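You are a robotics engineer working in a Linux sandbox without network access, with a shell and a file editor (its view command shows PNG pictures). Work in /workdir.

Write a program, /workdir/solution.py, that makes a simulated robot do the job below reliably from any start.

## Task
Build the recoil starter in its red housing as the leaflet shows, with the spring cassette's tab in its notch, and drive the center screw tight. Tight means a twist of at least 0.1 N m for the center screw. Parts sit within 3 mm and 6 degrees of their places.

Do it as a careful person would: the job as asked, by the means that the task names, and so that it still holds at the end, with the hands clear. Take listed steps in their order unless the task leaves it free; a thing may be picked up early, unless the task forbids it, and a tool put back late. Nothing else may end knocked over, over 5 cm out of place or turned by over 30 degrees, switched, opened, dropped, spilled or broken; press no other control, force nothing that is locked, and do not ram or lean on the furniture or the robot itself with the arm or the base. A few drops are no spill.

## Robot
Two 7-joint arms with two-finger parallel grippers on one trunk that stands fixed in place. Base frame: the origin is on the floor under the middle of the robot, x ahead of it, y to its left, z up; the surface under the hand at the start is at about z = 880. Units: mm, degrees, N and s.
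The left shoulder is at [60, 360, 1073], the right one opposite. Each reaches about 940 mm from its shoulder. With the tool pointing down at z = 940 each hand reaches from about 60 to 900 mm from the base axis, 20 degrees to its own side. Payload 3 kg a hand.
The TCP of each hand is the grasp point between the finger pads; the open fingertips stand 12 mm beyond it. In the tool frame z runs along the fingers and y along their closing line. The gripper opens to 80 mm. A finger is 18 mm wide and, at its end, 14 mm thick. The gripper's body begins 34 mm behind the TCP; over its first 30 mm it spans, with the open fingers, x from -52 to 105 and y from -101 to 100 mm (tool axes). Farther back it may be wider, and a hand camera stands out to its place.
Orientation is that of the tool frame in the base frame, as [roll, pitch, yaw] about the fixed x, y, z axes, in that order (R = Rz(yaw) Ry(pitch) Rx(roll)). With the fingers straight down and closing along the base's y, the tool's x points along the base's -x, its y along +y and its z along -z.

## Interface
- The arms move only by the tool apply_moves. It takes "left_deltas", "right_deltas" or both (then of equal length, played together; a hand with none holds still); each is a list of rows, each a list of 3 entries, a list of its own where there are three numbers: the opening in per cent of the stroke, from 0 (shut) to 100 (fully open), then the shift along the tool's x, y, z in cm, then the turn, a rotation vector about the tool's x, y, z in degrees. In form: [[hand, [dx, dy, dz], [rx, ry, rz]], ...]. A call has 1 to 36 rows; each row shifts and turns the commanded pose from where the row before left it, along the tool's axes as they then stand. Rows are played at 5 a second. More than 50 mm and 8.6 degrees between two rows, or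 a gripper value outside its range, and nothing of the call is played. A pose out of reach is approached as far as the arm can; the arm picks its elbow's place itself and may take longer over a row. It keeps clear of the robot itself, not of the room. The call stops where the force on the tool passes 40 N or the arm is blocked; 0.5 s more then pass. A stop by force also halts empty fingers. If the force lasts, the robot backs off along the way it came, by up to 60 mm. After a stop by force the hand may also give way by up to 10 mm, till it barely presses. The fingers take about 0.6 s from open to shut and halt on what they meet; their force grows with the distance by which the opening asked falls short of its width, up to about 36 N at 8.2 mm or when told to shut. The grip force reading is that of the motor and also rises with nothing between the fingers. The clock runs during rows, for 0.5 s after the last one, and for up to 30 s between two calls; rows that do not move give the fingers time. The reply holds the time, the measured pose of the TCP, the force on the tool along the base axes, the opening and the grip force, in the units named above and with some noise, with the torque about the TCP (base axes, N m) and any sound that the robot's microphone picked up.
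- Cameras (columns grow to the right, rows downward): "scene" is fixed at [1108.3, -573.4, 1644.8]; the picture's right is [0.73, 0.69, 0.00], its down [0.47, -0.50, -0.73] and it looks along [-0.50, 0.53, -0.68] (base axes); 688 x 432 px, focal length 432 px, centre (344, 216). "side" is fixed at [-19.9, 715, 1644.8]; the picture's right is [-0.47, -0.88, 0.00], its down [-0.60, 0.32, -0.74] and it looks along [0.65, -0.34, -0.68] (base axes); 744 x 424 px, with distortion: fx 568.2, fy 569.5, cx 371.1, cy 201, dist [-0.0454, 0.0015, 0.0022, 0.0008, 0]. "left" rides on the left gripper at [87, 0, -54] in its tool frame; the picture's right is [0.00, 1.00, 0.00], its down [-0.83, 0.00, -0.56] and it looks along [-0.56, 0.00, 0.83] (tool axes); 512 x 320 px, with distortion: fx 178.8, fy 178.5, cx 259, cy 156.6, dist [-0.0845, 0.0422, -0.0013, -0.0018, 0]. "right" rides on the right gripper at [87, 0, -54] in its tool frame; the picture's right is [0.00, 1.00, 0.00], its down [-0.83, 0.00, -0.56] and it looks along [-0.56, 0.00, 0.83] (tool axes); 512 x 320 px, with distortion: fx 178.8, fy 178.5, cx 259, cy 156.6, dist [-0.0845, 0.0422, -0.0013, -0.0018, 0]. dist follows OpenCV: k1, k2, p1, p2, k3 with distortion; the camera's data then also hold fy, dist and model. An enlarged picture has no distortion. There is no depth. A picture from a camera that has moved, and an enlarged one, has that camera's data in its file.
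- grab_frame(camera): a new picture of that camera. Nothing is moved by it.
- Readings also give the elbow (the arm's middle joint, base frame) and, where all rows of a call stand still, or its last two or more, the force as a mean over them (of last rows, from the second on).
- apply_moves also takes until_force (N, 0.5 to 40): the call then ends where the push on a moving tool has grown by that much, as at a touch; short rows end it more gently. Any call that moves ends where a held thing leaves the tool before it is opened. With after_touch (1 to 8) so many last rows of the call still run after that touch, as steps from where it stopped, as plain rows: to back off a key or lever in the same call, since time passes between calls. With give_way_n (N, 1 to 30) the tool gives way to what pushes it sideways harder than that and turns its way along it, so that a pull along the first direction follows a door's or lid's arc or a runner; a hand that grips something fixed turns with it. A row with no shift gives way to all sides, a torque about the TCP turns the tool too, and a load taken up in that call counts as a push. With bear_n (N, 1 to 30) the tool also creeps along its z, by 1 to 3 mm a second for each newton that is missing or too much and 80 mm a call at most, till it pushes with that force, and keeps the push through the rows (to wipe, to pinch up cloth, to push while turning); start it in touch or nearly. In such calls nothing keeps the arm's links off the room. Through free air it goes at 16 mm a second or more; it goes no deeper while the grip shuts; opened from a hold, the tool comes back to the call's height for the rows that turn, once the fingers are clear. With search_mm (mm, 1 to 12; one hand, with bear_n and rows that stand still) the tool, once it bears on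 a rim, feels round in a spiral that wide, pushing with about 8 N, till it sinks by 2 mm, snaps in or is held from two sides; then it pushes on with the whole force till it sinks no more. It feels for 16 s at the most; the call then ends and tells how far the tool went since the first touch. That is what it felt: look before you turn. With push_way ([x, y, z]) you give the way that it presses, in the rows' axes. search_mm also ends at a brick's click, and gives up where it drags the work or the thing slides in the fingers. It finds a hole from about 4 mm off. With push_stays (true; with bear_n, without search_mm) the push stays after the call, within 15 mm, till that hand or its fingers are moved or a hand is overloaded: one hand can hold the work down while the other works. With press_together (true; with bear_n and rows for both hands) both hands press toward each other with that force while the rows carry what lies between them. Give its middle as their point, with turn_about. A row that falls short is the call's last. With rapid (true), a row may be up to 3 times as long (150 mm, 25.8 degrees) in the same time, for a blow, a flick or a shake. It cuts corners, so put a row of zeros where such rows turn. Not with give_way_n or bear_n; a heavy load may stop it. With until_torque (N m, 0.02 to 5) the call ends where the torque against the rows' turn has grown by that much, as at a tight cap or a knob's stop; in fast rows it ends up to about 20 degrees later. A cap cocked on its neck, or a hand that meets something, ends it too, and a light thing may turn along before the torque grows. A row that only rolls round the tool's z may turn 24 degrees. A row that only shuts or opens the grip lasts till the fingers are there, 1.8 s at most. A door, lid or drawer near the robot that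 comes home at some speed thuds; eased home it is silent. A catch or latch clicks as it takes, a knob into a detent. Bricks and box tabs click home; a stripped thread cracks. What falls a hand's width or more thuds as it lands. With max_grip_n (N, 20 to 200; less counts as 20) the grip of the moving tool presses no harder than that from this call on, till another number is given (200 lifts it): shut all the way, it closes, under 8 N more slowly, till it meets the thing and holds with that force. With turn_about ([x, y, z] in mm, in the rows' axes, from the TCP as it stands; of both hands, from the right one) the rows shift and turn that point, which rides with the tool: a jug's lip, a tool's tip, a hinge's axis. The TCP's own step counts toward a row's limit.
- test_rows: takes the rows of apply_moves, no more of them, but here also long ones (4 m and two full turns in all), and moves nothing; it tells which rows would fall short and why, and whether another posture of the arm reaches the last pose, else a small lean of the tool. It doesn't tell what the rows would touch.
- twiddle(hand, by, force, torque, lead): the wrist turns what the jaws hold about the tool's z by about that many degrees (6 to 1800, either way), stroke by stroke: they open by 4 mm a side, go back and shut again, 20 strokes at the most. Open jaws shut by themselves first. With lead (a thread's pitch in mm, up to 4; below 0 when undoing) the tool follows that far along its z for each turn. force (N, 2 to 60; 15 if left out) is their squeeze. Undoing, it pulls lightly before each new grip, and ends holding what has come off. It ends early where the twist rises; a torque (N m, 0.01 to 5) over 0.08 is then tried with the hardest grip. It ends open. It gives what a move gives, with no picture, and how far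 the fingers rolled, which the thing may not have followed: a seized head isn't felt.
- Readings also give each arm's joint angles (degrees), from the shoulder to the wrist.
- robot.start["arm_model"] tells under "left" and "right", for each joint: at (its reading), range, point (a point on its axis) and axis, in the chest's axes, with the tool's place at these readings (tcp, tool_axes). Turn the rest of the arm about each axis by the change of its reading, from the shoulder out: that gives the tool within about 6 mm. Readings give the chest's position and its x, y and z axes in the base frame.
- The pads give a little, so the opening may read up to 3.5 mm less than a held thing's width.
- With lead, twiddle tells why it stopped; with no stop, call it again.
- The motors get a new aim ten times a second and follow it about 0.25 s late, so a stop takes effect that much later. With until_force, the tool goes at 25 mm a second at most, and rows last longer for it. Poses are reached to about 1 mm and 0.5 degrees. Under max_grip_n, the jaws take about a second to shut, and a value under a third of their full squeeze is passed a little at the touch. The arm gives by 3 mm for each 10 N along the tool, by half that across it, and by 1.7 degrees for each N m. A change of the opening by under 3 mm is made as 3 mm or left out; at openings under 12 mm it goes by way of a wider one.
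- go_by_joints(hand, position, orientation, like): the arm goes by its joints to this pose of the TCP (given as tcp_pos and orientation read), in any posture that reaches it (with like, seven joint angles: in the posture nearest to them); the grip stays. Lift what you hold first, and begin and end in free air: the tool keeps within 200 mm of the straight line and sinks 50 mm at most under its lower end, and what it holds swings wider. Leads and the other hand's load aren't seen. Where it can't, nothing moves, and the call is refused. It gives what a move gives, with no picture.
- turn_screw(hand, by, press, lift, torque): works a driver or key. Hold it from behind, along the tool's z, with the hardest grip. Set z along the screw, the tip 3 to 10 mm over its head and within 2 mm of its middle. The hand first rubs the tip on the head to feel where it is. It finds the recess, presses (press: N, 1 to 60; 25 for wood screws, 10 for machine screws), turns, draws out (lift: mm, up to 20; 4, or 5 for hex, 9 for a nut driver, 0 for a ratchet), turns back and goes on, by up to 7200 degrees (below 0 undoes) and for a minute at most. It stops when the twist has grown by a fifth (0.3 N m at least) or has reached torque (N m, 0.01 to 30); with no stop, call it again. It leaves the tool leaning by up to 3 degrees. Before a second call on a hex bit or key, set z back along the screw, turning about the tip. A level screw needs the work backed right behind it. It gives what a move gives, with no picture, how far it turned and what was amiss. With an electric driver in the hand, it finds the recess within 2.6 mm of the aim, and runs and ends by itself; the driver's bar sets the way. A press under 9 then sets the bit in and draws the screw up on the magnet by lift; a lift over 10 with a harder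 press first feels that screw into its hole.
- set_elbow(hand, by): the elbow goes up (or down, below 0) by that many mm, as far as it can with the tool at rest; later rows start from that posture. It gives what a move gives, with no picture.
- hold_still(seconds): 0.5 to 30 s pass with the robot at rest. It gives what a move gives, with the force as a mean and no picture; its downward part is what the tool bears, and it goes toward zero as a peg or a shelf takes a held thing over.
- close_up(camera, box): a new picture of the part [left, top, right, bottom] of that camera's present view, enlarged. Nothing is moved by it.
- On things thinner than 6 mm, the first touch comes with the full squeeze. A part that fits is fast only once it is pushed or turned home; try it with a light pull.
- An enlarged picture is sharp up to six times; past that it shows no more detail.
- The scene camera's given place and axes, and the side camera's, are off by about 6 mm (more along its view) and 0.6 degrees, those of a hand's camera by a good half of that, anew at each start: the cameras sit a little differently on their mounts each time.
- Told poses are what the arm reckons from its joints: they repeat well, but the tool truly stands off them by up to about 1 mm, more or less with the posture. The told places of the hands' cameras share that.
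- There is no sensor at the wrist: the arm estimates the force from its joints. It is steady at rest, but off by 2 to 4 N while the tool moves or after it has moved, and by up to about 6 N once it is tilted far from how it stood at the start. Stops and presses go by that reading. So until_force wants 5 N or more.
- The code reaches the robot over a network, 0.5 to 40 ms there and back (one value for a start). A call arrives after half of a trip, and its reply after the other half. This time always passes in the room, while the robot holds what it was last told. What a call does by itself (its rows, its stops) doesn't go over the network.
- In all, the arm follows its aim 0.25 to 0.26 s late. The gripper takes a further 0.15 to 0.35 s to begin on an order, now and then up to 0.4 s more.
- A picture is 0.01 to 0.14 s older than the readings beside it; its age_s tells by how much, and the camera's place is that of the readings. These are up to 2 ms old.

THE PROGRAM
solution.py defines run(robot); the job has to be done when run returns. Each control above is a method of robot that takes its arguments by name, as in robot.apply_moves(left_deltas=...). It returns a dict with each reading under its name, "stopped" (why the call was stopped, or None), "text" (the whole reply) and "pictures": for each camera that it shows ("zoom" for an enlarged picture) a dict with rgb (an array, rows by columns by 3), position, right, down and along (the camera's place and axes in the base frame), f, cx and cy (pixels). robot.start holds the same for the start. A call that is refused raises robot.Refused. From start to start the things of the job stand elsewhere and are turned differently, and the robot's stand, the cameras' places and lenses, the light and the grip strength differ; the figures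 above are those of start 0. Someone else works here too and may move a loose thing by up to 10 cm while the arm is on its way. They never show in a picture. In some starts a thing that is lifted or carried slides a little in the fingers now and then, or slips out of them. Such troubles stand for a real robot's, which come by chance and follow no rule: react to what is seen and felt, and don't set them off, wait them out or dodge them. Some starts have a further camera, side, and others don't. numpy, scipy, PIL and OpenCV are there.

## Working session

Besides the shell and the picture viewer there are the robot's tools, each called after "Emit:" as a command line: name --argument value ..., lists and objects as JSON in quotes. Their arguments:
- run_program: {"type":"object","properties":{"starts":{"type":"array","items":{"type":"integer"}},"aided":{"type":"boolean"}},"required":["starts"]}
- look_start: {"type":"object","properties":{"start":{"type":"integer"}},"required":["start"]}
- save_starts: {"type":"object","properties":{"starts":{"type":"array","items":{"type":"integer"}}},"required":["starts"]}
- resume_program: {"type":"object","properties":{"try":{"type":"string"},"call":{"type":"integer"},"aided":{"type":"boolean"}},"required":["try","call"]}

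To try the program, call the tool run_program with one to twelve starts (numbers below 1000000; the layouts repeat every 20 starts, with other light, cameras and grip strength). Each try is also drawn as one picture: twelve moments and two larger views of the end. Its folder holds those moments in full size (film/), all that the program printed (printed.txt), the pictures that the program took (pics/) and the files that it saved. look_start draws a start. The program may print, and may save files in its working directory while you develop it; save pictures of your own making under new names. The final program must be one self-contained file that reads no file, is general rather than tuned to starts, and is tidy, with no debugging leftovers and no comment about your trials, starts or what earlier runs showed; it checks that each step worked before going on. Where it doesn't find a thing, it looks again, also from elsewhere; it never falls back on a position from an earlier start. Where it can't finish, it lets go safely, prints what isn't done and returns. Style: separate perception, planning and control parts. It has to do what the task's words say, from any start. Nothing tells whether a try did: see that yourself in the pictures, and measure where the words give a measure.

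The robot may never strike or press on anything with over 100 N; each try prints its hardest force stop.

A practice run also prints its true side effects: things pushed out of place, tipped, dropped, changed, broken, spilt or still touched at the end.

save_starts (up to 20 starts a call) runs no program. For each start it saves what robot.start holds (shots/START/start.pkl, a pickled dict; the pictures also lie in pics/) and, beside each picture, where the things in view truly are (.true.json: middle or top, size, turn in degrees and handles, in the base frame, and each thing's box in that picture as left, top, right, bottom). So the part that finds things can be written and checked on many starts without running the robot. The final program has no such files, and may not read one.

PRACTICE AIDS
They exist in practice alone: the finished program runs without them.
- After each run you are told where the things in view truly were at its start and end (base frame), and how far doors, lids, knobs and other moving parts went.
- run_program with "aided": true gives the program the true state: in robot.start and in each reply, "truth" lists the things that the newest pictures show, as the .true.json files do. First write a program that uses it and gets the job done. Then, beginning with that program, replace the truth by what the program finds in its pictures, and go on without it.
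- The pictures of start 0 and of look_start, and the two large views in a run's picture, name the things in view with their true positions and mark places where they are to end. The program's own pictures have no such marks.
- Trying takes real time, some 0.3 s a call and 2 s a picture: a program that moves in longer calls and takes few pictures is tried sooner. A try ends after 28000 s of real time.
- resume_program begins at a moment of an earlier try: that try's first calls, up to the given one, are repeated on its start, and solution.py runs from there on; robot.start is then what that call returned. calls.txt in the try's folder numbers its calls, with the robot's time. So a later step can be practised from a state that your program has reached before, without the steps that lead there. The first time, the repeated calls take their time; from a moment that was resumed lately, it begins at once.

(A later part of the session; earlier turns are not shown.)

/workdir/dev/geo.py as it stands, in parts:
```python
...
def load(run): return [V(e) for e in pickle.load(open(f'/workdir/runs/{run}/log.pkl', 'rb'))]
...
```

Emit:
run_program --starts '[2,4,5,6,7,8,9,10]' --aided true

```text
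start 2: the program ran to its end; ended at 393 s after 280 calls; force stops 0; side effects: none; picture: runs/014_start2/film.png
truly, at the start (base frame, mm): spring cassette middle [785.0, 268.0, 894.0], turned -35.0 degrees; rope reel middle [768.0, 162.0, 902.0], turned -70.0 degrees; starter pawl middle [772.0, -172.0, 902.0], turned -90.0 degrees; starter pawl middle [772.0, -220.0, 902.0], turned -90.0 degrees; friction collar middle [838.0, -210.0, 894.0], turned -90.0 degrees; friction plate middle [840.0, -300.0, 894.0], turned -90.0 degrees; cross screwdriver middle [694.0, -248.0, 904.0], turned -90.0 degrees; maple block middle [770.0, -590.0, 915.0], turned 100.0 degrees; starter housing middle [777.0, -1.0, 915.0], turned -90.0 degrees
truly, at the end (base frame, mm): spring cassette middle [763.0, -20.0, 899.0], turned -90.0 degrees; rope reel middle [768.0, -20.0, 917.0], turned -91.0 degrees; starter pawl middle [769.0, -38.0, 927.0], turned -90.0 degrees; starter pawl middle [765.0, 0.0, 927.0], turned 85.0 degrees; friction collar middle [768.0, -20.0, 932.0], turned -81.0 degrees; friction plate middle [768.0, -21.0, 943.0], turned -145.0 degrees; cross screwdriver middle [694.0, -248.0, 904.0], turned -91.0 degrees; starter housing middle [777.0, -1.0, 915.0], turned -90.0 degrees; tire inflator pressure dial middle [922.0, 5.0, 940.0], turned to 0.0 degrees (shut 0.0, open 120.0); starter job board middle [768.0, -20.0, 903.0], turned -90.0 degrees; tire inflator start button middle [929.0, -50.0, 928.0], slid to -0.0 (shut 0.0, open 4.0); tire inflator middle [988.0, -50.0, 961.0], turned -90.0 degrees; tire inflator air chuck middle [990.0, -130.0, 1022.0], turned -90.0 degrees; tennis ball middle [1100.0, 220.0, 1059.0], turned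 -170.0 degrees; tire inflator hose middle [991.0, -254.0, 942.0]; tennis ball middle [1100.0, 220.0, 992.0], turned 140.0 degrees
truly, parts that move: tire inflator pressure dial turns from 0 (shut) to 120 (open) degrees: 0 at the start, 0 to 0 on the way, 0 at the end; tire inflator start button slides from 0 (shut) to 4 (open) mm: -0 at the start, -0 to -0 on the way, -0 at the end; locks drawer slides from 0 (shut) to 352 (open) mm: 0 at the start, 0 to 0 on the way, 0 at the end; spanners drawer slides from 0 (shut) to 352 (open) mm: 0 at the start, 0 to 0 on the way, 0 at the end
True
cassette grip 55.0 55.0 held off [-0.9 -0.2  0.3] yaw -90.0 tilt 0
   seat 1.5    placed ([763.0, -20.0, 899.0], -90.0, 0)
reel grip 57.3 57.3 held off [ 0.9  0.4 -0.2] yaw -90.0 tilt 0
   seat 1.4    placed ([768.0, -19.0, 917.0], -90.0, 0)
collar grip 21.4 21.4 held off [-0.5  0.6  0.7] yaw -77.0 tilt 0
   ! 115.5 ['stopped in row 9 (right hand): the force on the tool changed by as much as ']
   seat 6.8    placed ([768.0, -20.0, 932.0], -78.0, 0)
pawl grip 28.9 28.9 held off [0.3 0.3 0.6] yaw -90.0 tilt 0
   seat 0.1    placed ([770.0, -38.0, 927.0], -90.0, 0)
pawl grip 28.9 28.9 held off [-1.2  2.  -0.1] yaw 90.0 tilt 1
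   ! 171.8 ['stopped in row 10 (right hand): the force on the tool changed by as much as']
   seat 8.0    placed ([765.0, -1.0, 930.0], 83.0, 30)
plate grip 24.6 24.6 held off [-0.1  0.8 -1. ] yaw -75.0 tilt 0
   ! 192.9 ['stopped in row 6 (right hand): the force on the tool changed by as much as ']
   seat 4.5    placed ([768.0, -20.0, 944.0], -76.0, 6)
center grip 9.8 9.8 held off [-0.8  0.7 -0.3] yaw -76.0 tilt 4
   seat -0.2    ! 291.5 ['fingers rolled: 941.0', 'strokes: 8']
   ! 350.8 ['fingers rolled: 790.0', 'strokes: 7']
([768.0, -20.0, 944.0], -89.0, 0) [768.  -21.3 959.9]
driver ([694.0, -248.0, 904.0], -90.0, 0)
driver grip 33.1 33.1 [ 769.1  -23.4 1130.7] ([694.0, -248.0, 904.0], -90.0, 1)
   ! 381.4 ['left hand out of reach, approached as far as the arm can: row 4 (row 4: the']
driver ([768.0, -22.0, 1061.0], -101.0, 87)
driver back None ([694.0, -248.0, 904.0], -91.0, 0)

start 4: the program ran to its end; ended at 368 s after 256 calls; force stops 0; side effects: none; picture: runs/014_start4/film.png
truly, at the start (base frame, mm): spring cassette middle [785.0, 268.0, 894.0], turned -35.0 degrees; rope reel middle [768.0, 162.0, 902.0], turned -70.0 degrees; starter pawl middle [772.0, -172.0, 902.0], turned -90.0 degrees; starter pawl middle [772.0, -220.0, 902.0], turned -90.0 degrees; friction collar middle [838.0, -210.0, 894.0], turned -90.0 degrees; friction plate middle [840.0, -300.0, 894.0], turned -90.0 degrees; center screw middle [768.0, -270.0, 902.0], turned -90.0 degrees; cross screwdriver middle [694.0, -248.0, 904.0], turned -90.0 degrees; starter housing middle [777.0, -1.0, 915.0], turned -90.0 degrees; starter job board middle [768.0, -20.0, 903.0], turned -90.0 degrees; tire inflator pressure dial middle [922.0, 5.0, 940.0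], turned to 0.0 degrees (shut 0.0, open 120.0)
truly, at the end (base frame, mm): spring cassette middle [763.0, -20.0, 899.0], turned -90.0 degrees; rope reel middle [767.0, -20.0, 917.0], turned -90.0 degrees; starter pawl middle [770.0, -38.0, 927.0], turned -88.0 degrees; starter pawl middle [765.0, -1.0, 927.0], turned 88.0 degrees; friction collar middle [768.0, -20.0, 932.0], turned -77.0 degrees; friction plate middle [768.0, -20.0, 943.0], turned -115.0 degrees; center screw middle [767.0, -20.0, 944.0], turned -32.0 degrees; cross screwdriver middle [694.0, -248.0, 904.0], turned -90.0 degrees; starter housing middle [776.0, -1.0, 915.0], turned -90.0 degrees; tire inflator pressure dial middle [922.0, 5.0, 940.0], turned to 0.0 degrees (shut 0.0, open 120.0); starter job board middle [768.0, -20.0, 903.0], turned -90.0 degrees; tire inflator middle [988.0, -50.0, 961.0], turned -90.0 degrees; tire inflator air chuck middle [990.0, -130.0, 1022.0], turned -90.0 degrees; tennis ball middle [1100.0, 220.0, 1059.0], turned -170.0 degrees; tire inflator hose middle [991.0, -254.0, 942.0]; tennis ball middle [1100.0, 220.0, 992.0], turned 140.0 degrees
truly, parts that move: tire inflator pressure dial turns from 0 (shut) to 120 (open) degrees: 0 at the start, 0 to 0 on the way, 0 at the end; tire inflator start button slides from 0 (shut) to 4 (open) mm: -0 at the start, -0 to -0 on the way, -0 at the end; locks drawer slides from 0 (shut) to 352 (open) mm: 0 at the start, 0 to 0 on the way, 0 at the end
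True
cassette grip 54.9 54.9 held off [-1.1 -0.8 -0.2] yaw -90.0 tilt 0
   seat 1.5    placed ([763.0, -20.0, 899.0], -90.0, 0)
reel grip 57.6 57.6 held off [-0.9 -0.2 -0.2] yaw -90.0 tilt 0
   seat 1.5    placed ([767.0, -19.0, 917.0], -90.0, 0)
collar grip 21.3 21.3 held off [ 0.1 -0.3 -0.2] yaw -77.0 tilt 1
   seat 0.6    placed ([768.0, -19.0, 932.0], -76.0, 0)
pawl grip 28.9 28.9 held off [1.4 0.1 0.6] yaw -90.0 tilt 0
   ! 123.6 ['stopped in row 10 (right hand): the force on the tool changed by as much as']
   seat 6.7    placed ([770.0, -38.0, 927.0], -90.0, 0)
pawl grip 28.9 28.9 held off [-0.6  0.1  0.6] yaw 90.0 tilt 1
   seat 0.4    placed ([766.0, 0.0, 927.0], 88.0, 0)
plate grip 25.1 25.1 held off [-0.3 -0.6 -0.1] yaw -75.0 tilt 0
   seat 0.2    placed ([768.0, -20.0, 943.0], -75.0, 0)
center grip 9.7 9.7 held off [ 0.6 -0.3 -0.3] yaw -76.0 tilt 0
   seat -0.1    ! 267.8 ['fingers rolled: 820.0', 'strokes: 8']
   ! 327.3 ['fingers rolled: 900.0', 'strokes: 6']
([767.0, -20.0, 944.0], -32.0, 0) [767.3 -20.6 960.5]
driver ([694.0, -248.0, 904.0], -90.0, 0)
driver grip 39.7 33.1 [ 768.3  -24.5 1129.7] ([694.0, -248.0, 904.0], -90.0, 0)
   ! 356.4 ['left hand out of reach, approached as far as the arm can: row 4 (row 4: the']
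driver ([769.0, -24.0, 1063.0], -73.0, 87)
driver back None ([694.0, -248.0, 904.0], -90.0, 0)

start 5: the program ran to its end; ended at 288 s after 279 calls; force stops 0; side effects: none; picture: runs/014_start5/film.png
truly, at the start (base frame, mm): spring cassette middle [785.0, 268.0, 894.0], turned -35.0 degrees; rope reel middle [768.0, 162.0, 902.0], turned -70.0 degrees; starter pawl middle [772.0, -172.0, 902.0], turned -90.0 degrees; starter pawl middle [772.0, -220.0, 902.0], turned -90.0 degrees; friction collar middle [838.0, -210.0, 894.0], turned -90.0 degrees; friction plate middle [840.0, -300.0, 894.0], turned -90.0 degrees; center screw middle [768.0, -270.0, 902.0], turned -90.0 degrees; cross screwdriver middle [694.0, -248.0, 904.0], turned -90.0 degrees; starter job board middle [768.0, -20.0, 903.0], turned -90.0 degrees; starter housing middle [777.0, -1.0, 915.0], turned -90.0 degrees; maple block middle [770.0, -590.0, 915.0], turned 100.0 degrees
truly, at the end (base frame, mm): spring cassette middle [763.0, -21.0, 899.0], turned -90.0 degrees; rope reel middle [768.0, -20.0, 917.0], turned -90.0 degrees; starter pawl middle [773.0, -43.0, 931.0], turned -14.0 degrees; starter pawl middle [766.0, -1.0, 927.0], turned 90.0 degrees; friction collar middle [768.0, -19.0, 932.0], turned -73.0 degrees; friction plate middle [768.0, -20.0, 943.0], turned -76.0 degrees; center screw middle [768.0, -20.0, 949.0], turned 162.0 degrees; cross screwdriver middle [695.0, -249.0, 904.0], turned -90.0 degrees; starter housing middle [777.0, -1.0, 915.0], turned -90.0 degrees; tire inflator pressure dial middle [922.0, 5.0, 940.0], turned to 0.0 degrees (shut 0.0, open 120.0); starter job board middle [768.0, -20.0, 903.0], turned -90.0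 degrees; tire inflator middle [988.0, -50.0, 961.0], turned -90.0 degrees; tire inflator air chuck middle [990.0, -130.0, 1022.0], turned -90.0 degrees; tire inflator hose middle [991.0, -254.0, 942.0]; tennis ball middle [1100.0, 220.0, 992.0], turned 140.0 degrees; ball pressurizer middle [1100.0, 240.0, 989.0], turned 90.0 degrees
truly, parts that move: tire inflator pressure dial turns from 0 (shut) to 120 (open) degrees: 0 at the start, 0 to 0 on the way, 0 at the end; locks drawer slides from 0 (shut) to 352 (open) mm: 0 at the start, 0 to 0 on the way, 0 at the end; tire inflator start button slides from 0 (shut) to 4 (open) mm: -0 at the start, -0 to -0 on the way, -0 at the end; spanners drawer slides from 0 (shut) to 352 (open) mm: 0 at the start, 0 to 0 on the way, 0 at the end
True
cassette grip 55.0 55.0 held off [-0.9 -1.9 -0. ] yaw -90.0 tilt 1
   seat 1.1    placed ([763.0, -21.0, 899.0], -90.0, 0)
reel grip 57.5 57.5 held off [-0.  -0.1 -0.4] yaw -90.0 tilt 0
   ! 78.4 ['stopped in row 16 (left hand): the force on the tool changed by as much as ']
   seat 1.0    placed ([767.0, -20.0, 917.0], -90.0, 0)
collar grip 21.2 21.2 held off [ 0.2 -0.6  0. ] yaw -75.0 tilt 1
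   seat 0.5    placed ([768.0, -20.0, 932.0], -75.0, 0)
pawl grip 28.8 28.8 held off [ 1.  -0.3 -0.5] yaw -90.0 tilt 0
   ! 136.5 ['stopped in row 10 (right hand): the force on the tool changed by as much as']
   seat 8.3    placed ([776.0, -38.0, 932.0], -91.0, 34)
pawl grip 28.8 28.8 held off [-1.1  0.3  1.2] yaw 90.0 tilt 0
   seat -0.9    placed ([766.0, -1.0, 927.0], 90.0, 0)
plate grip 25.0 25.0 held off [0.2 0.  1.5] yaw -75.0 tilt 0
   ! 197.9 ['stopped in row 6 (right hand): the force on the tool changed by as much as ']
   seat 5.2    placed ([769.0, -22.0, 947.0], -76.0, 7)
center grip 9.7 9.7 held off [ 0.2 -0.3  0.7] yaw -75.0 tilt 0
   ! 224.9 ['stopped in row 6 (right hand): the force on the tool changed by as much as ']
   seat 11.9    ! 243.8 ['fingers rolled: 100.0', 'strokes: 2', 'stopped: the grip shut on nothing']
   ! 245.9 ['fingers rolled: 0.0', 'strokes: 0', 'stopped: the jaws are shut, and hold nothing']
([768.0, -20.0, 949.0], 162.0, 0) [766.6 -19.  970.8]
driver ([694.0, -248.0, 904.0], -90.0, 0)
driver grip 33.0 33.0 [ 768.7  -23.  1130.5] ([694.0, -248.0, 904.0], -90.0, 0)
   ! 277.1 ['left hand out of reach, approached as far as the arm can: row 4 (row 4: the']
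driver ([769.0, -23.0, 1062.0], -88.0, 87)
driver back None ([695.0, -249.0, 904.0], -90.0, 0)

start 6: the program ran to its end; ended at 388 s after 278 calls; force stops 0; side effects: none; picture: runs/014_start6/film.png
truly, at the start (base frame, mm): spring cassette middle [785.0, 268.0, 894.0], turned -35.0 degrees; rope reel middle [768.0, 162.0, 902.0], turned -70.0 degrees; starter pawl middle [772.0, -172.0, 902.0], turned -90.0 degrees; starter pawl middle [772.0, -220.0, 902.0], turned -90.0 degrees; friction collar middle [838.0, -210.0, 894.0], turned -90.0 degrees; friction plate middle [840.0, -300.0, 894.0], turned -90.0 degrees; cross screwdriver middle [694.0, -248.0, 904.0], turned -90.0 degrees; maple block middle [770.0, -590.0, 915.0], turned 100.0 degrees; starter housing middle [777.0, -1.0, 915.0], turned -90.0 degrees; starter job board middle [768.0, -20.0, 903.0], turned -90.0 degrees
truly, at the end (base frame, mm): spring cassette middle [763.0, -21.0, 899.0], turned -90.0 degrees; rope reel middle [768.0, -20.0, 917.0], turned -89.0 degrees; starter pawl middle [770.0, -38.0, 927.0], turned -86.0 degrees; starter pawl middle [765.0, -1.0, 927.0], turned 92.0 degrees; friction collar middle [856.0, -146.0, 894.0], turned -100.0 degrees; friction plate middle [767.0, -20.0, 943.0], turned 117.0 degrees; cross screwdriver middle [694.0, -247.0, 904.0], turned -90.0 degrees; tire inflator pressure dial middle [922.0, 5.0, 940.0], turned to 0.0 degrees (shut 0.0, open 120.0); starter housing middle [776.0, -1.0, 915.0], turned -90.0 degrees; starter job board middle [768.0, -20.0, 903.0], turned -90.0 degrees; tire inflator start button middle [929.0, -50.0, 928.0], slid to -0.0 (shut 0.0, open 4.0); tire inflator middle [988.0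, -50.0, 961.0], turned -90.0 degrees; tire inflator air chuck middle [990.0, -130.0, 1022.0], turned -90.0 degrees; tennis ball middle [1100.0, 220.0, 1059.0], turned -170.0 degrees; tennis ball middle [1100.0, 220.0, 992.0], turned 140.0 degrees; tire inflator hose middle [991.0, -254.0, 942.0]
truly, parts that move: tire inflator pressure dial turns from 0 (shut) to 120 (open) degrees: 0 at the start, 0 to 0 on the way, 0 at the end; tire inflator start button slides from 0 (shut) to 4 (open) mm: -0 at the start, -0 to -0 on the way, -0 at the end; locks drawer slides from 0 (shut) to 352 (open) mm: 0 at the start, 0 to 0 on the way, 0 at the end
True
cassette grip 55.1 55.1 held off [-0.8 -0.8 -0.3] yaw -90.0 tilt 0
   seat 1.3    placed ([764.0, -20.0, 899.0], -90.0, 0)
reel grip 57.5 57.5 held off [ 0.3 -0.4 -0.1] yaw -90.0 tilt 1
   ! 80.4 ['stopped in row 16 (left hand): the force on the tool changed by as much as ']
   seat 1.2    placed ([768.0, -20.0, 917.0], -90.0, 0)
MOVED collar [18. 64.  0.] 0 time 95.1
   ! 96.4 ['right hand out of reach, approached as far as the arm can: row 3 (row 3: th']
   ! 97.1 ['right hand out of reach, approached as far as the arm can: row 1 (row 1: th']
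   ! 97.8 ['right hand out of reach, approached as far as the arm can: row 1 (row 1: th']
   ! 98.6 ['right hand out of reach, approached as far as the arm can: row 1 (row 1: th']
   ! 99.5 ['right hand out of reach, approached as far as the arm can: row 1 (row 1: th']
   ! 100.2 ['right hand out of reach, approached as far as the arm can: row 1 (row 1: th']
   ! 100.9 ['right hand out of reach, approached as far as the arm can: row 1 (row 1: th']
   ! 106.2 ['right hand out of reach, approached as far as the arm can: row 1 (row 1: th']
collar grip 0.0 0.0 held off [  87.9 -126.3  -61.5] yaw -100.0 tilt 0
   ! 112.9 ['stopped in row 7 (right hand): the force on the tool changed by as much as ']
   seat 10.8    placed ([856.0, -146.0, 894.0], -100.0, 0)
pawl grip 28.9 28.9 held off [1.3 0.3 1.2] yaw -90.0 tilt 1
   ! 135.6 ['stopped in row 10 (right hand): the force on the tool changed by as much as']
   seat 6.6    placed ([770.0, -38.0, 927.0], -86.0, 0)
pawl grip 29.0 29.0 held off [-0.3  1.1  1.8] yaw 90.0 tilt 1
   ! 163.2 ['stopped in row 10 (right hand): the force on the tool changed by as much as']
   seat 5.7    placed ([766.0, -1.0, 927.0], 92.0, 0)
plate grip 25.1 25.1 held off [0.2 0.6 1.4] yaw -75.0 tilt 0
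   seat -0.8    placed ([768.0, -19.0, 943.0], -75.0, 0)
center grip 9.8 9.8 held off [-0.5  0.2  1.1] yaw -75.0 tilt 0
   ! 216.3 ['stopped in row 8 (right hand): the force on the tool changed by as much as ']
   seat -1.1    ! 275.5 ['fingers rolled: 820.0', 'strokes: 8']
   ! 344.4 ['fingers rolled: 730.0', 'strokes: 9']
([768.0, -20.0, 944.0], 54.0, 0) [767.3 -20.2 960. ]
driver ([694.0, -248.0, 904.0], -90.0, 0)
driver grip 32.9 32.9 [ 768.9  -22.1 1130.5] ([694.0, -248.0, 904.0], -90.0, 0)
   ! 376.5 ['left hand out of reach, approached as far as the arm can: row 4 (row 4: the']
driver ([769.0, -21.0, 1062.0], -90.0, 87)
driver back None ([694.0, -247.0, 904.0], -90.0, 0)

start 7: the program ran to its end; ended at 390 s after 292 calls; force stops 0; side effects: none; picture: runs/014_start7/film.png
truly, at the start (base frame, mm): spring cassette middle [785.0, 268.0, 894.0], turned -35.0 degrees; rope reel middle [768.0, 162.0, 902.0], turned -70.0 degrees; starter pawl middle [772.0, -172.0, 902.0], turned -90.0 degrees; starter pawl middle [772.0, -220.0, 902.0], turned -90.0 degrees; friction collar middle [838.0, -210.0, 894.0], turned -90.0 degrees; friction plate middle [840.0, -300.0, 894.0], turned -90.0 degrees; center screw middle [768.0, -270.0, 902.0], turned -90.0 degrees; cross screwdriver middle [694.0, -248.0, 904.0], turned -90.0 degrees; starter housing middle [777.0, -1.0, 915.0], turned -90.0 degrees; starter job board middle [768.0, -20.0, 903.0], turned -90.0 degrees; tire inflator air chuck middle [990.0, -130.0, 1022.0], turned -90.0 degrees; maple block middle [770.0, -590.0, 915.0], turned 100.0 degrees; tire inflator hose middle [991.0, -254.0, 942.0]
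truly, at the end (base frame, mm): spring cassette middle [763.0, -20.0, 899.0], turned -90.0 degrees; rope reel middle [768.0, -20.0, 917.0], turned -90.0 degrees; starter pawl middle [770.0, -39.0, 927.0], turned -90.0 degrees; starter pawl middle [765.0, -2.0, 927.0], turned 90.0 degrees; friction collar middle [768.0, -20.0, 932.0], turned -89.0 degrees; friction plate middle [768.0, -20.0, 943.0], turned -60.0 degrees; center screw middle [768.0, -20.0, 944.0], turned -32.0 degrees; cross screwdriver middle [695.0, -248.0, 904.0], turned -90.0 degrees; starter housing middle [777.0, -1.0, 915.0], turned -90.0 degrees; tire inflator pressure dial middle [922.0, 5.0, 940.0], turned to 0.0 degrees (shut 0.0, open 120.0); starter job board middle [768.0, -20.0, 903.0], turned -90.0 degrees; tire inflator start button middle [929.0, -50.0, 928.0], slid to -0.0 (shut 0.0, open 4.0); tire inflator middle [988.0, -50.0, 961.0], turned -90.0 degrees; tire inflator air chuck middle [990.0, -130.0, 1022.0], turned -90.0 degrees; tennis ball middle [1100.0, 220.0, 1059.0], turned -170.0 degrees; tennis ball middle [1100.0, 220.0, 992.0], turned 140.0 degrees
truly, parts that move: tire inflator pressure dial turns from 0 (shut) to 120 (open) degrees: 0 at the start, 0 to 0 on the way, 0 at the end; tire inflator start button slides from 0 (shut) to 4 (open) mm: -0 at the start, -0 to -0 on the way, -0 at the end; locks drawer slides from 0 (shut) to 352 (open) mm: 0 at the start, 0 to 0 on the way, 0 at the end
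True
cassette grip 55.1 55.1 held off [-0.6 -1.   0.4] yaw -90.0 tilt 1
   seat 1.0    placed ([763.0, -20.0, 899.0], -90.0, 0)
reel grip 57.5 57.5 held off [-0.2 -0.3  0.2] yaw -90.0 tilt 0
   seat 0.9    placed ([767.0, -19.0, 917.0], -90.0, 0)
   ! 95.3 ['stopped in row 4 (right hand): the held thing left the tool; the commanded ']
LOST collar grip 21.3 0.0 tcp [ 814.6 -146.3  966. ] from [ 838. -210.  905.]
   lies ([827.0, -179.0, 894.0], -103.0, 0)
collar grip 20.2 20.2 held off [ 0.5 -0.4  0.1] yaw -88.0 tilt 3
   seat 0.7    placed ([768.0, -20.0, 932.0], -88.0, 0)
pawl grip 28.9 28.9 held off [1.3 0.  0.3] yaw -90.0 tilt 1
   ! 140.2 ['stopped in row 9 (right hand): the force on the tool changed by as much as ']
   seat 7.0    placed ([770.0, -38.0, 927.0], -90.0, 0)
pawl grip 28.9 28.9 held off [-1.5 -1.1 -0.2] yaw 90.0 tilt 1
   ! 171.7 ['stopped in row 10 (right hand): the force on the tool changed by as much as']
   seat 0.1    placed ([765.0, -1.0, 927.0], 90.0, 0)
plate grip 24.8 24.8 held off [ 0.7 -0.1  1.2] yaw -75.0 tilt 0
   ! 201.4 ['stopped in row 6 (right hand): the force on the tool changed by as much as ']
   seat 2.3    placed ([768.0, -19.0, 943.0], -76.0, 0)
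center grip 9.5 9.5 held off [ 0.  -0.3  0.4] yaw -76.0 tilt 1
   seat 0.1    ! 291.2 ['fingers rolled: 820.0', 'strokes: 8']
   ! 351.3 ['fingers rolled: 900.0', 'strokes: 6']
([768.0, -20.0, 944.0], -32.0, 0) [767.9 -19.9 960.5]
driver ([694.0, -248.0, 904.0], -90.0, 0)
driver grip 32.7 32.7 [ 768.   -22.5 1130.1] ([694.0, -248.0, 904.0], -90.0, 1)
   ! 378.9 ['left hand out of reach, approached as far as the arm can: row 4 (row 4: the']
driver ([768.0, -23.0, 1062.0], -85.0, 87)
driver back None ([695.0, -248.0, 904.0], -90.0, 0)

start 8: the program ran to its end; ended at 387 s after 279 calls; force stops 0; side effects: none; picture: runs/014_start8/film.png
truly, at the start (base frame, mm): spring cassette middle [785.0, 268.0, 894.0], turned -35.0 degrees; rope reel middle [768.0, 162.0, 902.0], turned -70.0 degrees; starter pawl middle [772.0, -172.0, 902.0], turned -90.0 degrees; starter pawl middle [772.0, -220.0, 902.0], turned -90.0 degrees; friction collar middle [838.0, -210.0, 894.0], turned -90.0 degrees; friction plate middle [840.0, -300.0, 894.0], turned -90.0 degrees; cross screwdriver middle [694.0, -248.0, 904.0], turned -90.0 degrees; starter housing middle [777.0, -1.0, 915.0], turned -90.0 degrees; starter job board middle [768.0, -20.0, 903.0], turned -90.0 degrees; tire inflator pressure dial middle [922.0, 5.0, 940.0], turned to 0.0 degrees (shut 0.0, open 120.0); tire inflator start button middle [929.0, -50.0, 928.0], slid to -0.0 (shut 0.0, open 4.0); tire inflator middle [988.0, -50.0, 961.0], turned -90.0 degrees; ball pressurizer cap middle [1100.0, 220.0, 1107.0], turned 90.0 degrees
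truly, at the end (base frame, mm): spring cassette middle [763.0, -19.0, 899.0], turned -90.0 degrees; rope reel middle [768.0, -20.0, 917.0], turned -91.0 degrees; starter pawl middle [770.0, -39.0, 927.0], turned -90.0 degrees; starter pawl middle [765.0, -1.0, 927.0], turned 86.0 degrees; friction collar middle [767.0, -20.0, 932.0], turned -77.0 degrees; friction plate middle [768.0, -20.0, 943.0], turned -65.0 degrees; cross screwdriver middle [695.0, -248.0, 904.0], turned -90.0 degrees; tire inflator pressure dial middle [922.0, 5.0, 940.0], turned to 0.0 degrees (shut 0.0, open 120.0); starter housing middle [776.0, -1.0, 915.0], turned -90.0 degrees; starter job board middle [768.0, -20.0, 903.0], turned -90.0 degrees; tire inflator start button middle [929.0, -50.0, 928.0], slid to -0.0 (shut 0.0, open 4.0); tire inflator middle [988.0, -50.0, 961.0], turned -90.0 degrees; tire inflator air chuck middle [990.0, -130.0, 1022.0], turned -90.0 degrees; tennis ball middle [1100.0, 220.0, 1059.0], turned -170.0 degrees; tire inflator hose middle [991.0, -254.0, 942.0]; tennis ball middle [1100.0, 220.0, 992.0], turned 140.0 degrees
truly, parts that move: tire inflator pressure dial turns from 0 (shut) to 120 (open) degrees: 0 at the start, 0 to 0 on the way, 0 at the end; tire inflator start button slides from 0 (shut) to 4 (open) mm: -0 at the start, -0 to -0 on the way, -0 at the end; locks drawer slides from 0 (shut) to 352 (open) mm: 0 at the start, 0 to 0 on the way, 0 at the end
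True
cassette grip 55.0 55.0 held off [-0.1 -1.9  0.4] yaw -90.0 tilt 1
   ! 49.7 ['stopped in row 9 (left hand): the force on the tool changed by as much as w']
   seat 40.2    placed ([763.0, -20.0, 899.0], -90.0, 0)
reel grip 57.4 57.4 held off [ 0.4 -0.6 -1.6] yaw -92.0 tilt 0
   seat 2.1    placed ([768.0, -20.0, 917.0], -92.0, 0)
collar grip 21.1 21.1 held off [-0.2 -0.3 -0.2] yaw -77.0 tilt 1
   seat 0.4    placed ([768.0, -20.0, 932.0], -77.0, 0)
pawl grip 28.6 28.6 held off [ 1.3  0.  -0.4] yaw -89.0 tilt 2
   ! 137.3 ['stopped in row 10 (right hand): the force on the tool changed by as much as']
   seat 6.9    placed ([770.0, -38.0, 927.0], -90.0, 0)
pawl grip 28.6 28.6 held off [-0.4  0.9  1.1] yaw 90.0 tilt 1
   seat -0.2    placed ([766.0, -1.0, 927.0], 90.0, 0)
plate grip 24.7 24.2 held off [0.1 0.6 0.2] yaw -79.0 tilt 0
   seat 0.4    placed ([768.0, -20.0, 943.0], -79.0, 0)
center grip 9.6 9.6 held off [0.3 0.6 0.1] yaw -75.0 tilt 1
   seat -0.4    ! 282.1 ['fingers rolled: 1000.0', 'strokes: 7']
   ! 342.1 ['fingers rolled: 900.0', 'strokes: 6']
([768.0, -20.0, 944.0], 179.0, 0) [767.4 -20.8 959.5]
driver ([695.0, -248.0, 904.0], -90.0, 0)
driver grip 32.6 32.6 [ 768.   -24.  1131.3] ([695.0, -248.0, 904.0], -90.0, 1)
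   ! 374.9 ['left hand out of reach, approached as far as the arm can: row 4 (row 4: the']
driver ([768.0, -21.0, 1064.0], -94.0, 87)
driver back None ([695.0, -248.0, 904.0], -90.0, 0)

start 9: the program ran to its end; ended at 389 s after 271 calls; force stops 0; side effects: none; picture: runs/014_start9/film.png
truly, at the start (base frame, mm): spring cassette middle [785.0, 268.0, 894.0], turned -35.0 degrees; rope reel middle [768.0, 162.0, 902.0], turned -70.0 degrees; starter pawl middle [772.0, -172.0, 902.0], turned -90.0 degrees; starter pawl middle [772.0, -220.0, 902.0], turned -90.0 degrees; friction collar middle [838.0, -210.0, 894.0], turned -90.0 degrees; friction plate middle [840.0, -300.0, 894.0], turned -90.0 degrees; cross screwdriver middle [694.0, -248.0, 904.0], turned -90.0 degrees; starter housing middle [777.0, -1.0, 915.0], turned -90.0 degrees; starter job board middle [768.0, -20.0, 903.0], turned -90.0 degrees
truly, at the end (base frame, mm): spring cassette middle [763.0, -20.0, 899.0], turned -90.0 degrees; rope reel middle [767.0, -19.0, 917.0], turned -89.0 degrees; starter pawl middle [770.0, -38.0, 927.0], turned -89.0 degrees; starter pawl middle [765.0, 0.0, 927.0], turned 90.0 degrees; friction collar middle [768.0, -20.0, 932.0], turned -74.0 degrees; friction plate middle [768.0, -20.0, 943.0], turned 147.0 degrees; cross screwdriver middle [694.0, -248.0, 904.0], turned -90.0 degrees; starter housing middle [776.0, -1.0, 915.0], turned -90.0 degrees; tire inflator pressure dial middle [922.0, 5.0, 940.0], turned to 0.0 degrees (shut 0.0, open 120.0); starter job board middle [768.0, -20.0, 903.0], turned -90.0 degrees; tire inflator middle [988.0, -50.0, 961.0], turned -90.0 degrees; tire inflator air chuck middle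 [990.0, -130.0, 1022.0], turned -90.0 degrees; tennis ball middle [1100.0, 220.0, 1059.0], turned -170.0 degrees; tennis ball middle [1100.0, 220.0, 992.0], turned 140.0 degrees; tire inflator hose middle [991.0, -254.0, 942.0]; ball pressurizer middle [1100.0, 240.0, 989.0], turned 90.0 degrees
truly, parts that move: tire inflator pressure dial turns from 0 (shut) to 120 (open) degrees: 0 at the start, 0 to 0 on the way, 0 at the end; locks drawer slides from 0 (shut) to 352 (open) mm: 0 at the start, 0 to 0 on the way, 0 at the end; tire inflator start button slides from 0 (shut) to 4 (open) mm: -0 at the start, -0 to -0 on the way, -0 at the end; measuring drawer slides from 0 (shut) to 352 (open) mm: 0 at the start, 0 to 0 on the way, 0 at the end; bronze bushing slides from 0 (shut) to 17 (open) mm: 0 at the start, 0 to 0 on the way, 0 at the end; spanners drawer slides from 0 (shut) to 352 (open) mm: 0 at the start, 0 to 0 on the way, 0 at the end
True
cassette grip 55.3 55.3 held off [-1.  -0.7  0.2] yaw -90.0 tilt 0
   seat 1.0    placed ([763.0, -20.0, 899.0], -90.0, 0)
reel grip 57.7 57.7 held off [-0.1  0.6 -0.3] yaw -90.0 tilt 0
   seat 0.8    placed ([768.0, -19.0, 917.0], -90.0, 0)
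collar grip 21.3 21.3 held off [-0.3 -0.1  0.5] yaw -76.0 tilt 2
   seat 0.6    placed ([768.0, -20.0, 932.0], -75.0, 0)
pawl grip 29.0 29.0 held off [1.2 0.2 0.8] yaw -90.0 tilt 1
   ! 132.2 ['stopped in row 10 (right hand): the force on the tool changed by as much as']
   seat -0.5    placed ([771.0, -38.0, 927.0], -90.0, 0)
pawl grip 29.0 29.0 held off [-0.5  0.8  0.4] yaw 90.0 tilt 0
   seat -0.3    placed ([765.0, 0.0, 927.0], 90.0, 0)
plate grip 25.2 25.2 held off [0.3 0.3 1. ] yaw -75.0 tilt 0
   seat -0.1    placed ([768.0, -19.0, 943.0], -75.0, 0)
center grip 9.8 9.8 held off [-0.1  0.5  0.6] yaw -75.0 tilt 0
   seat -0.1    ! 274.4 ['fingers rolled: 762.0', 'strokes: 7']
   ! 343.5 ['fingers rolled: 1140.0', 'strokes: 7']
([768.0, -20.0, 944.0], 145.0, 0) [767.8 -19.4 960.6]
driver ([694.0, -248.0, 904.0], -90.0, 0)
driver grip 33.2 33.2 [ 769.   -22.7 1129.8] ([694.0, -248.0, 904.0], -90.0, 0)
   ! 377.2 ['left hand out of reach, approached as far as the arm can: row 4 (row 4: the']
driver ([769.0, -22.0, 1062.0], -83.0, 87)
driver back None ([694.0, -248.0, 904.0], -90.0, 0)

start 10: the program ran to its end; ended at 376 s after 280 calls; force stops 0; side effects: none; picture: runs/014_start10/film.png
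truly, at the start (base frame, mm): spring cassette middle [785.0, 268.0, 894.0], turned -35.0 degrees; rope reel middle [768.0, 162.0, 902.0], turned -70.0 degrees; starter pawl middle [772.0, -172.0, 902.0], turned -90.0 degrees; starter pawl middle [772.0, -220.0, 902.0], turned -90.0 degrees; friction collar middle [838.0, -210.0, 894.0], turned -90.0 degrees; friction plate middle [840.0, -300.0, 894.0], turned -90.0 degrees; center screw middle [768.0, -270.0, 902.0], turned -90.0 degrees; cross screwdriver middle [694.0, -248.0, 904.0], turned -90.0 degrees; maple block middle [770.0, -590.0, 915.0], turned 100.0 degrees
truly, at the end (base frame, mm): spring cassette middle [763.0, -20.0, 899.0], turned -93.0 degrees; rope reel middle [768.0, -20.0, 917.0], turned -93.0 degrees; starter pawl middle [772.0, -43.0, 931.0], turned -21.0 degrees; starter pawl middle [766.0, -1.0, 927.0], turned 90.0 degrees; friction collar middle [848.0, -145.0, 894.0], turned -79.0 degrees; friction plate middle [768.0, -20.0, 943.0], turned -163.0 degrees; center screw middle [768.0, -20.0, 944.0], turned -37.0 degrees; cross screwdriver middle [611.0, -110.0, 894.0], turned -65.0 degrees; starter housing middle [777.0, -1.0, 915.0], turned -90.0 degrees; tire inflator pressure dial middle [922.0, 5.0, 940.0], turned to 0.0 degrees (shut 0.0, open 120.0); starter job board middle [768.0, -20.0, 903.0], turned -90.0 degrees; tire inflator start button middle [929.0, -50.0, 928.0], slid to -0.0 (shut 0.0, open 4.0); tire inflator middle [988.0, -50.0, 961.0], turned -90.0 degrees; tire inflator air chuck middle [990.0, -130.0, 1022.0], turned -90.0 degrees; tennis ball middle [1100.0, 220.0, 1059.0], turned -170.0 degrees; tire inflator hose middle [991.0, -254.0, 942.0]
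truly, parts that move: tire inflator pressure dial turns from 0 (shut) to 120 (open) degrees: 0 at the start, 0 to 0 on the way, 0 at the end; tire inflator start button slides from 0 (shut) to 4 (open) mm: -0 at the start, -0 to -0 on the way, -0 at the end; locks drawer slides from 0 (shut) to 352 (open) mm: 0 at the start, 0 to 0 on the way, 0 at the end
5] yaw -94.0 tilt 0
   ! 76.2 ['stopped in row 16 (left hand): the force on the tool changed by as much as ']
   seat 1.5    placed ([768.0, -20.0, 917.0], -94.0, 0)
MOVED collar [10. 65.  0.] 0 time 94.0
   ! 95.2 ['right hand out of reach, approached as far as the arm can: row 3 (row 3: th']
   ! 95.9 ['right hand out of reach, approached as far as the arm can: row 1 (row 1: th']
   ! 96.6 ['right hand out of reach, approached as far as the arm can: row 1 (row 1: th']
   ! 97.3 ['right hand out of reach, approached as far as the arm can: row 1 (row 1: th']
   ! 98.0 ['right hand out of reach, approached as far as the arm can: row 1 (row 1: th']
   ! 98.7 ['right hand out of reach, approached as far as the arm can: row 1 (row 1: th']
   ! 99.6 ['right hand out of reach, approached as far as the arm can: row 1 (row 1: th']
   ! 104.7 ['right hand out of reach, approached as far as the arm can: row 1 (row 1: th']
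collar grip 0.0 0.0 held off [  80.1 -125.4  -61.6] yaw -79.0 tilt 0
   ! 111.3 ['stopped in row 7 (right hand): the force on the tool changed by as much as ']
   seat 11.6    placed ([848.0, -145.0, 894.0], -79.0, 0)
pawl grip 29.1 29.1 held off [1.1 0.2 0.7] yaw -90.0 tilt 1
   ! 135.9 ['stopped in row 10 (right hand): the force on the tool changed by as much as']
   seat 7.2    placed ([775.0, -37.0, 932.0], -92.0, 36)
pawl grip 29.1 29.1 held off [-1.   0.3  0.4] yaw 90.0 tilt 1
   ! 168.4 ['stopped in row 10 (right hand): the force on the tool changed by as much as']
   seat 0.2    placed ([766.0, -1.0, 927.0], 90.0, 0)
plate grip 25.2 25.2 held off [0.  0.4 0.3] yaw -75.0 tilt 0
   ! 192.4 ['stopped in row 6 (right hand): the force on the tool changed by as much as ']
   seat 1.3    placed ([768.0, -19.0, 943.0], -75.0, 4)
center grip 9.5 9.5 held off [-0.2  0.6  0.7] yaw -75.0 tilt 0
   seat -0.7    ! 278.2 ['fingers rolled: 787.0', 'strokes: 7']
   ! 337.7 ['fingers rolled: 940.0', 'strokes: 6']
([768.0, -20.0, 944.0], -37.0, 0) [768.3 -20.6 960.7]
driver ([694.0, -248.0, 904.0], -90.0, 0)
driver grip 33.0 33.0 [ 769.2  -23.2 1129.9] ([694.0, -248.0, 904.0], -90.0, 1)
   ! 368.2 ['left hand out of reach, approached as far as the arm can: row 4 (row 4: the']
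driver ([768.0, -23.0, 1062.0], -97.0, 87)
   ! 371.6 ['stopped in row 16 (right hand): the held thing left the tool; the commanded']
driver back stopped in row 16 (right hand): the held thing left the tool; the commanded pose is now the measured one ([611.0, -110.0, 894.0], -65.0, 101)
```

```bash
cd /workdir; cat > dev/ds.py <<'EOF'
import pickle, cv2, numpy as np
RUNS = ['013_start1','013_start3'] + [f'014_start{k}' for k in (2,4,5,6,7,8,9,10)]
def log(r): return pickle.load(open(f'/workdir/runs/{r}/log.pkl','rb'))
def sheet(ims, out='/tmp/m.png', cols=4, k=1.):
    ims=[cv2.resize(i[...,::-1],None,fx=k,fy=k,interpolation=cv2.INTER_AREA if k<1 else cv2.INTER_CUBIC) for i in ims]
    while len(ims)%cols: ims.append(ims[0]*0)
    cv2.imwrite(out,np.vstack([np.hstack(ims[i:i+cols]) for i in range(0,len(ims),cols)]))
EOF
python3 - <<'EOF'
import sys; sys.path.insert(0,'dev')
from ds import *
ims=[]
for r in RUNS:
    S=[e for e in log(r) if e['tag']=='survey']
    ims+= [S[3]['pic']['rgb'],S[7]['pic']['rgb']]
sheet(ims,k=.9)
print([round(e['pic']['f']) for e in S])
EOF
```

```text
[171, 345, 344, 342, 171, 345, 344, 342]
```

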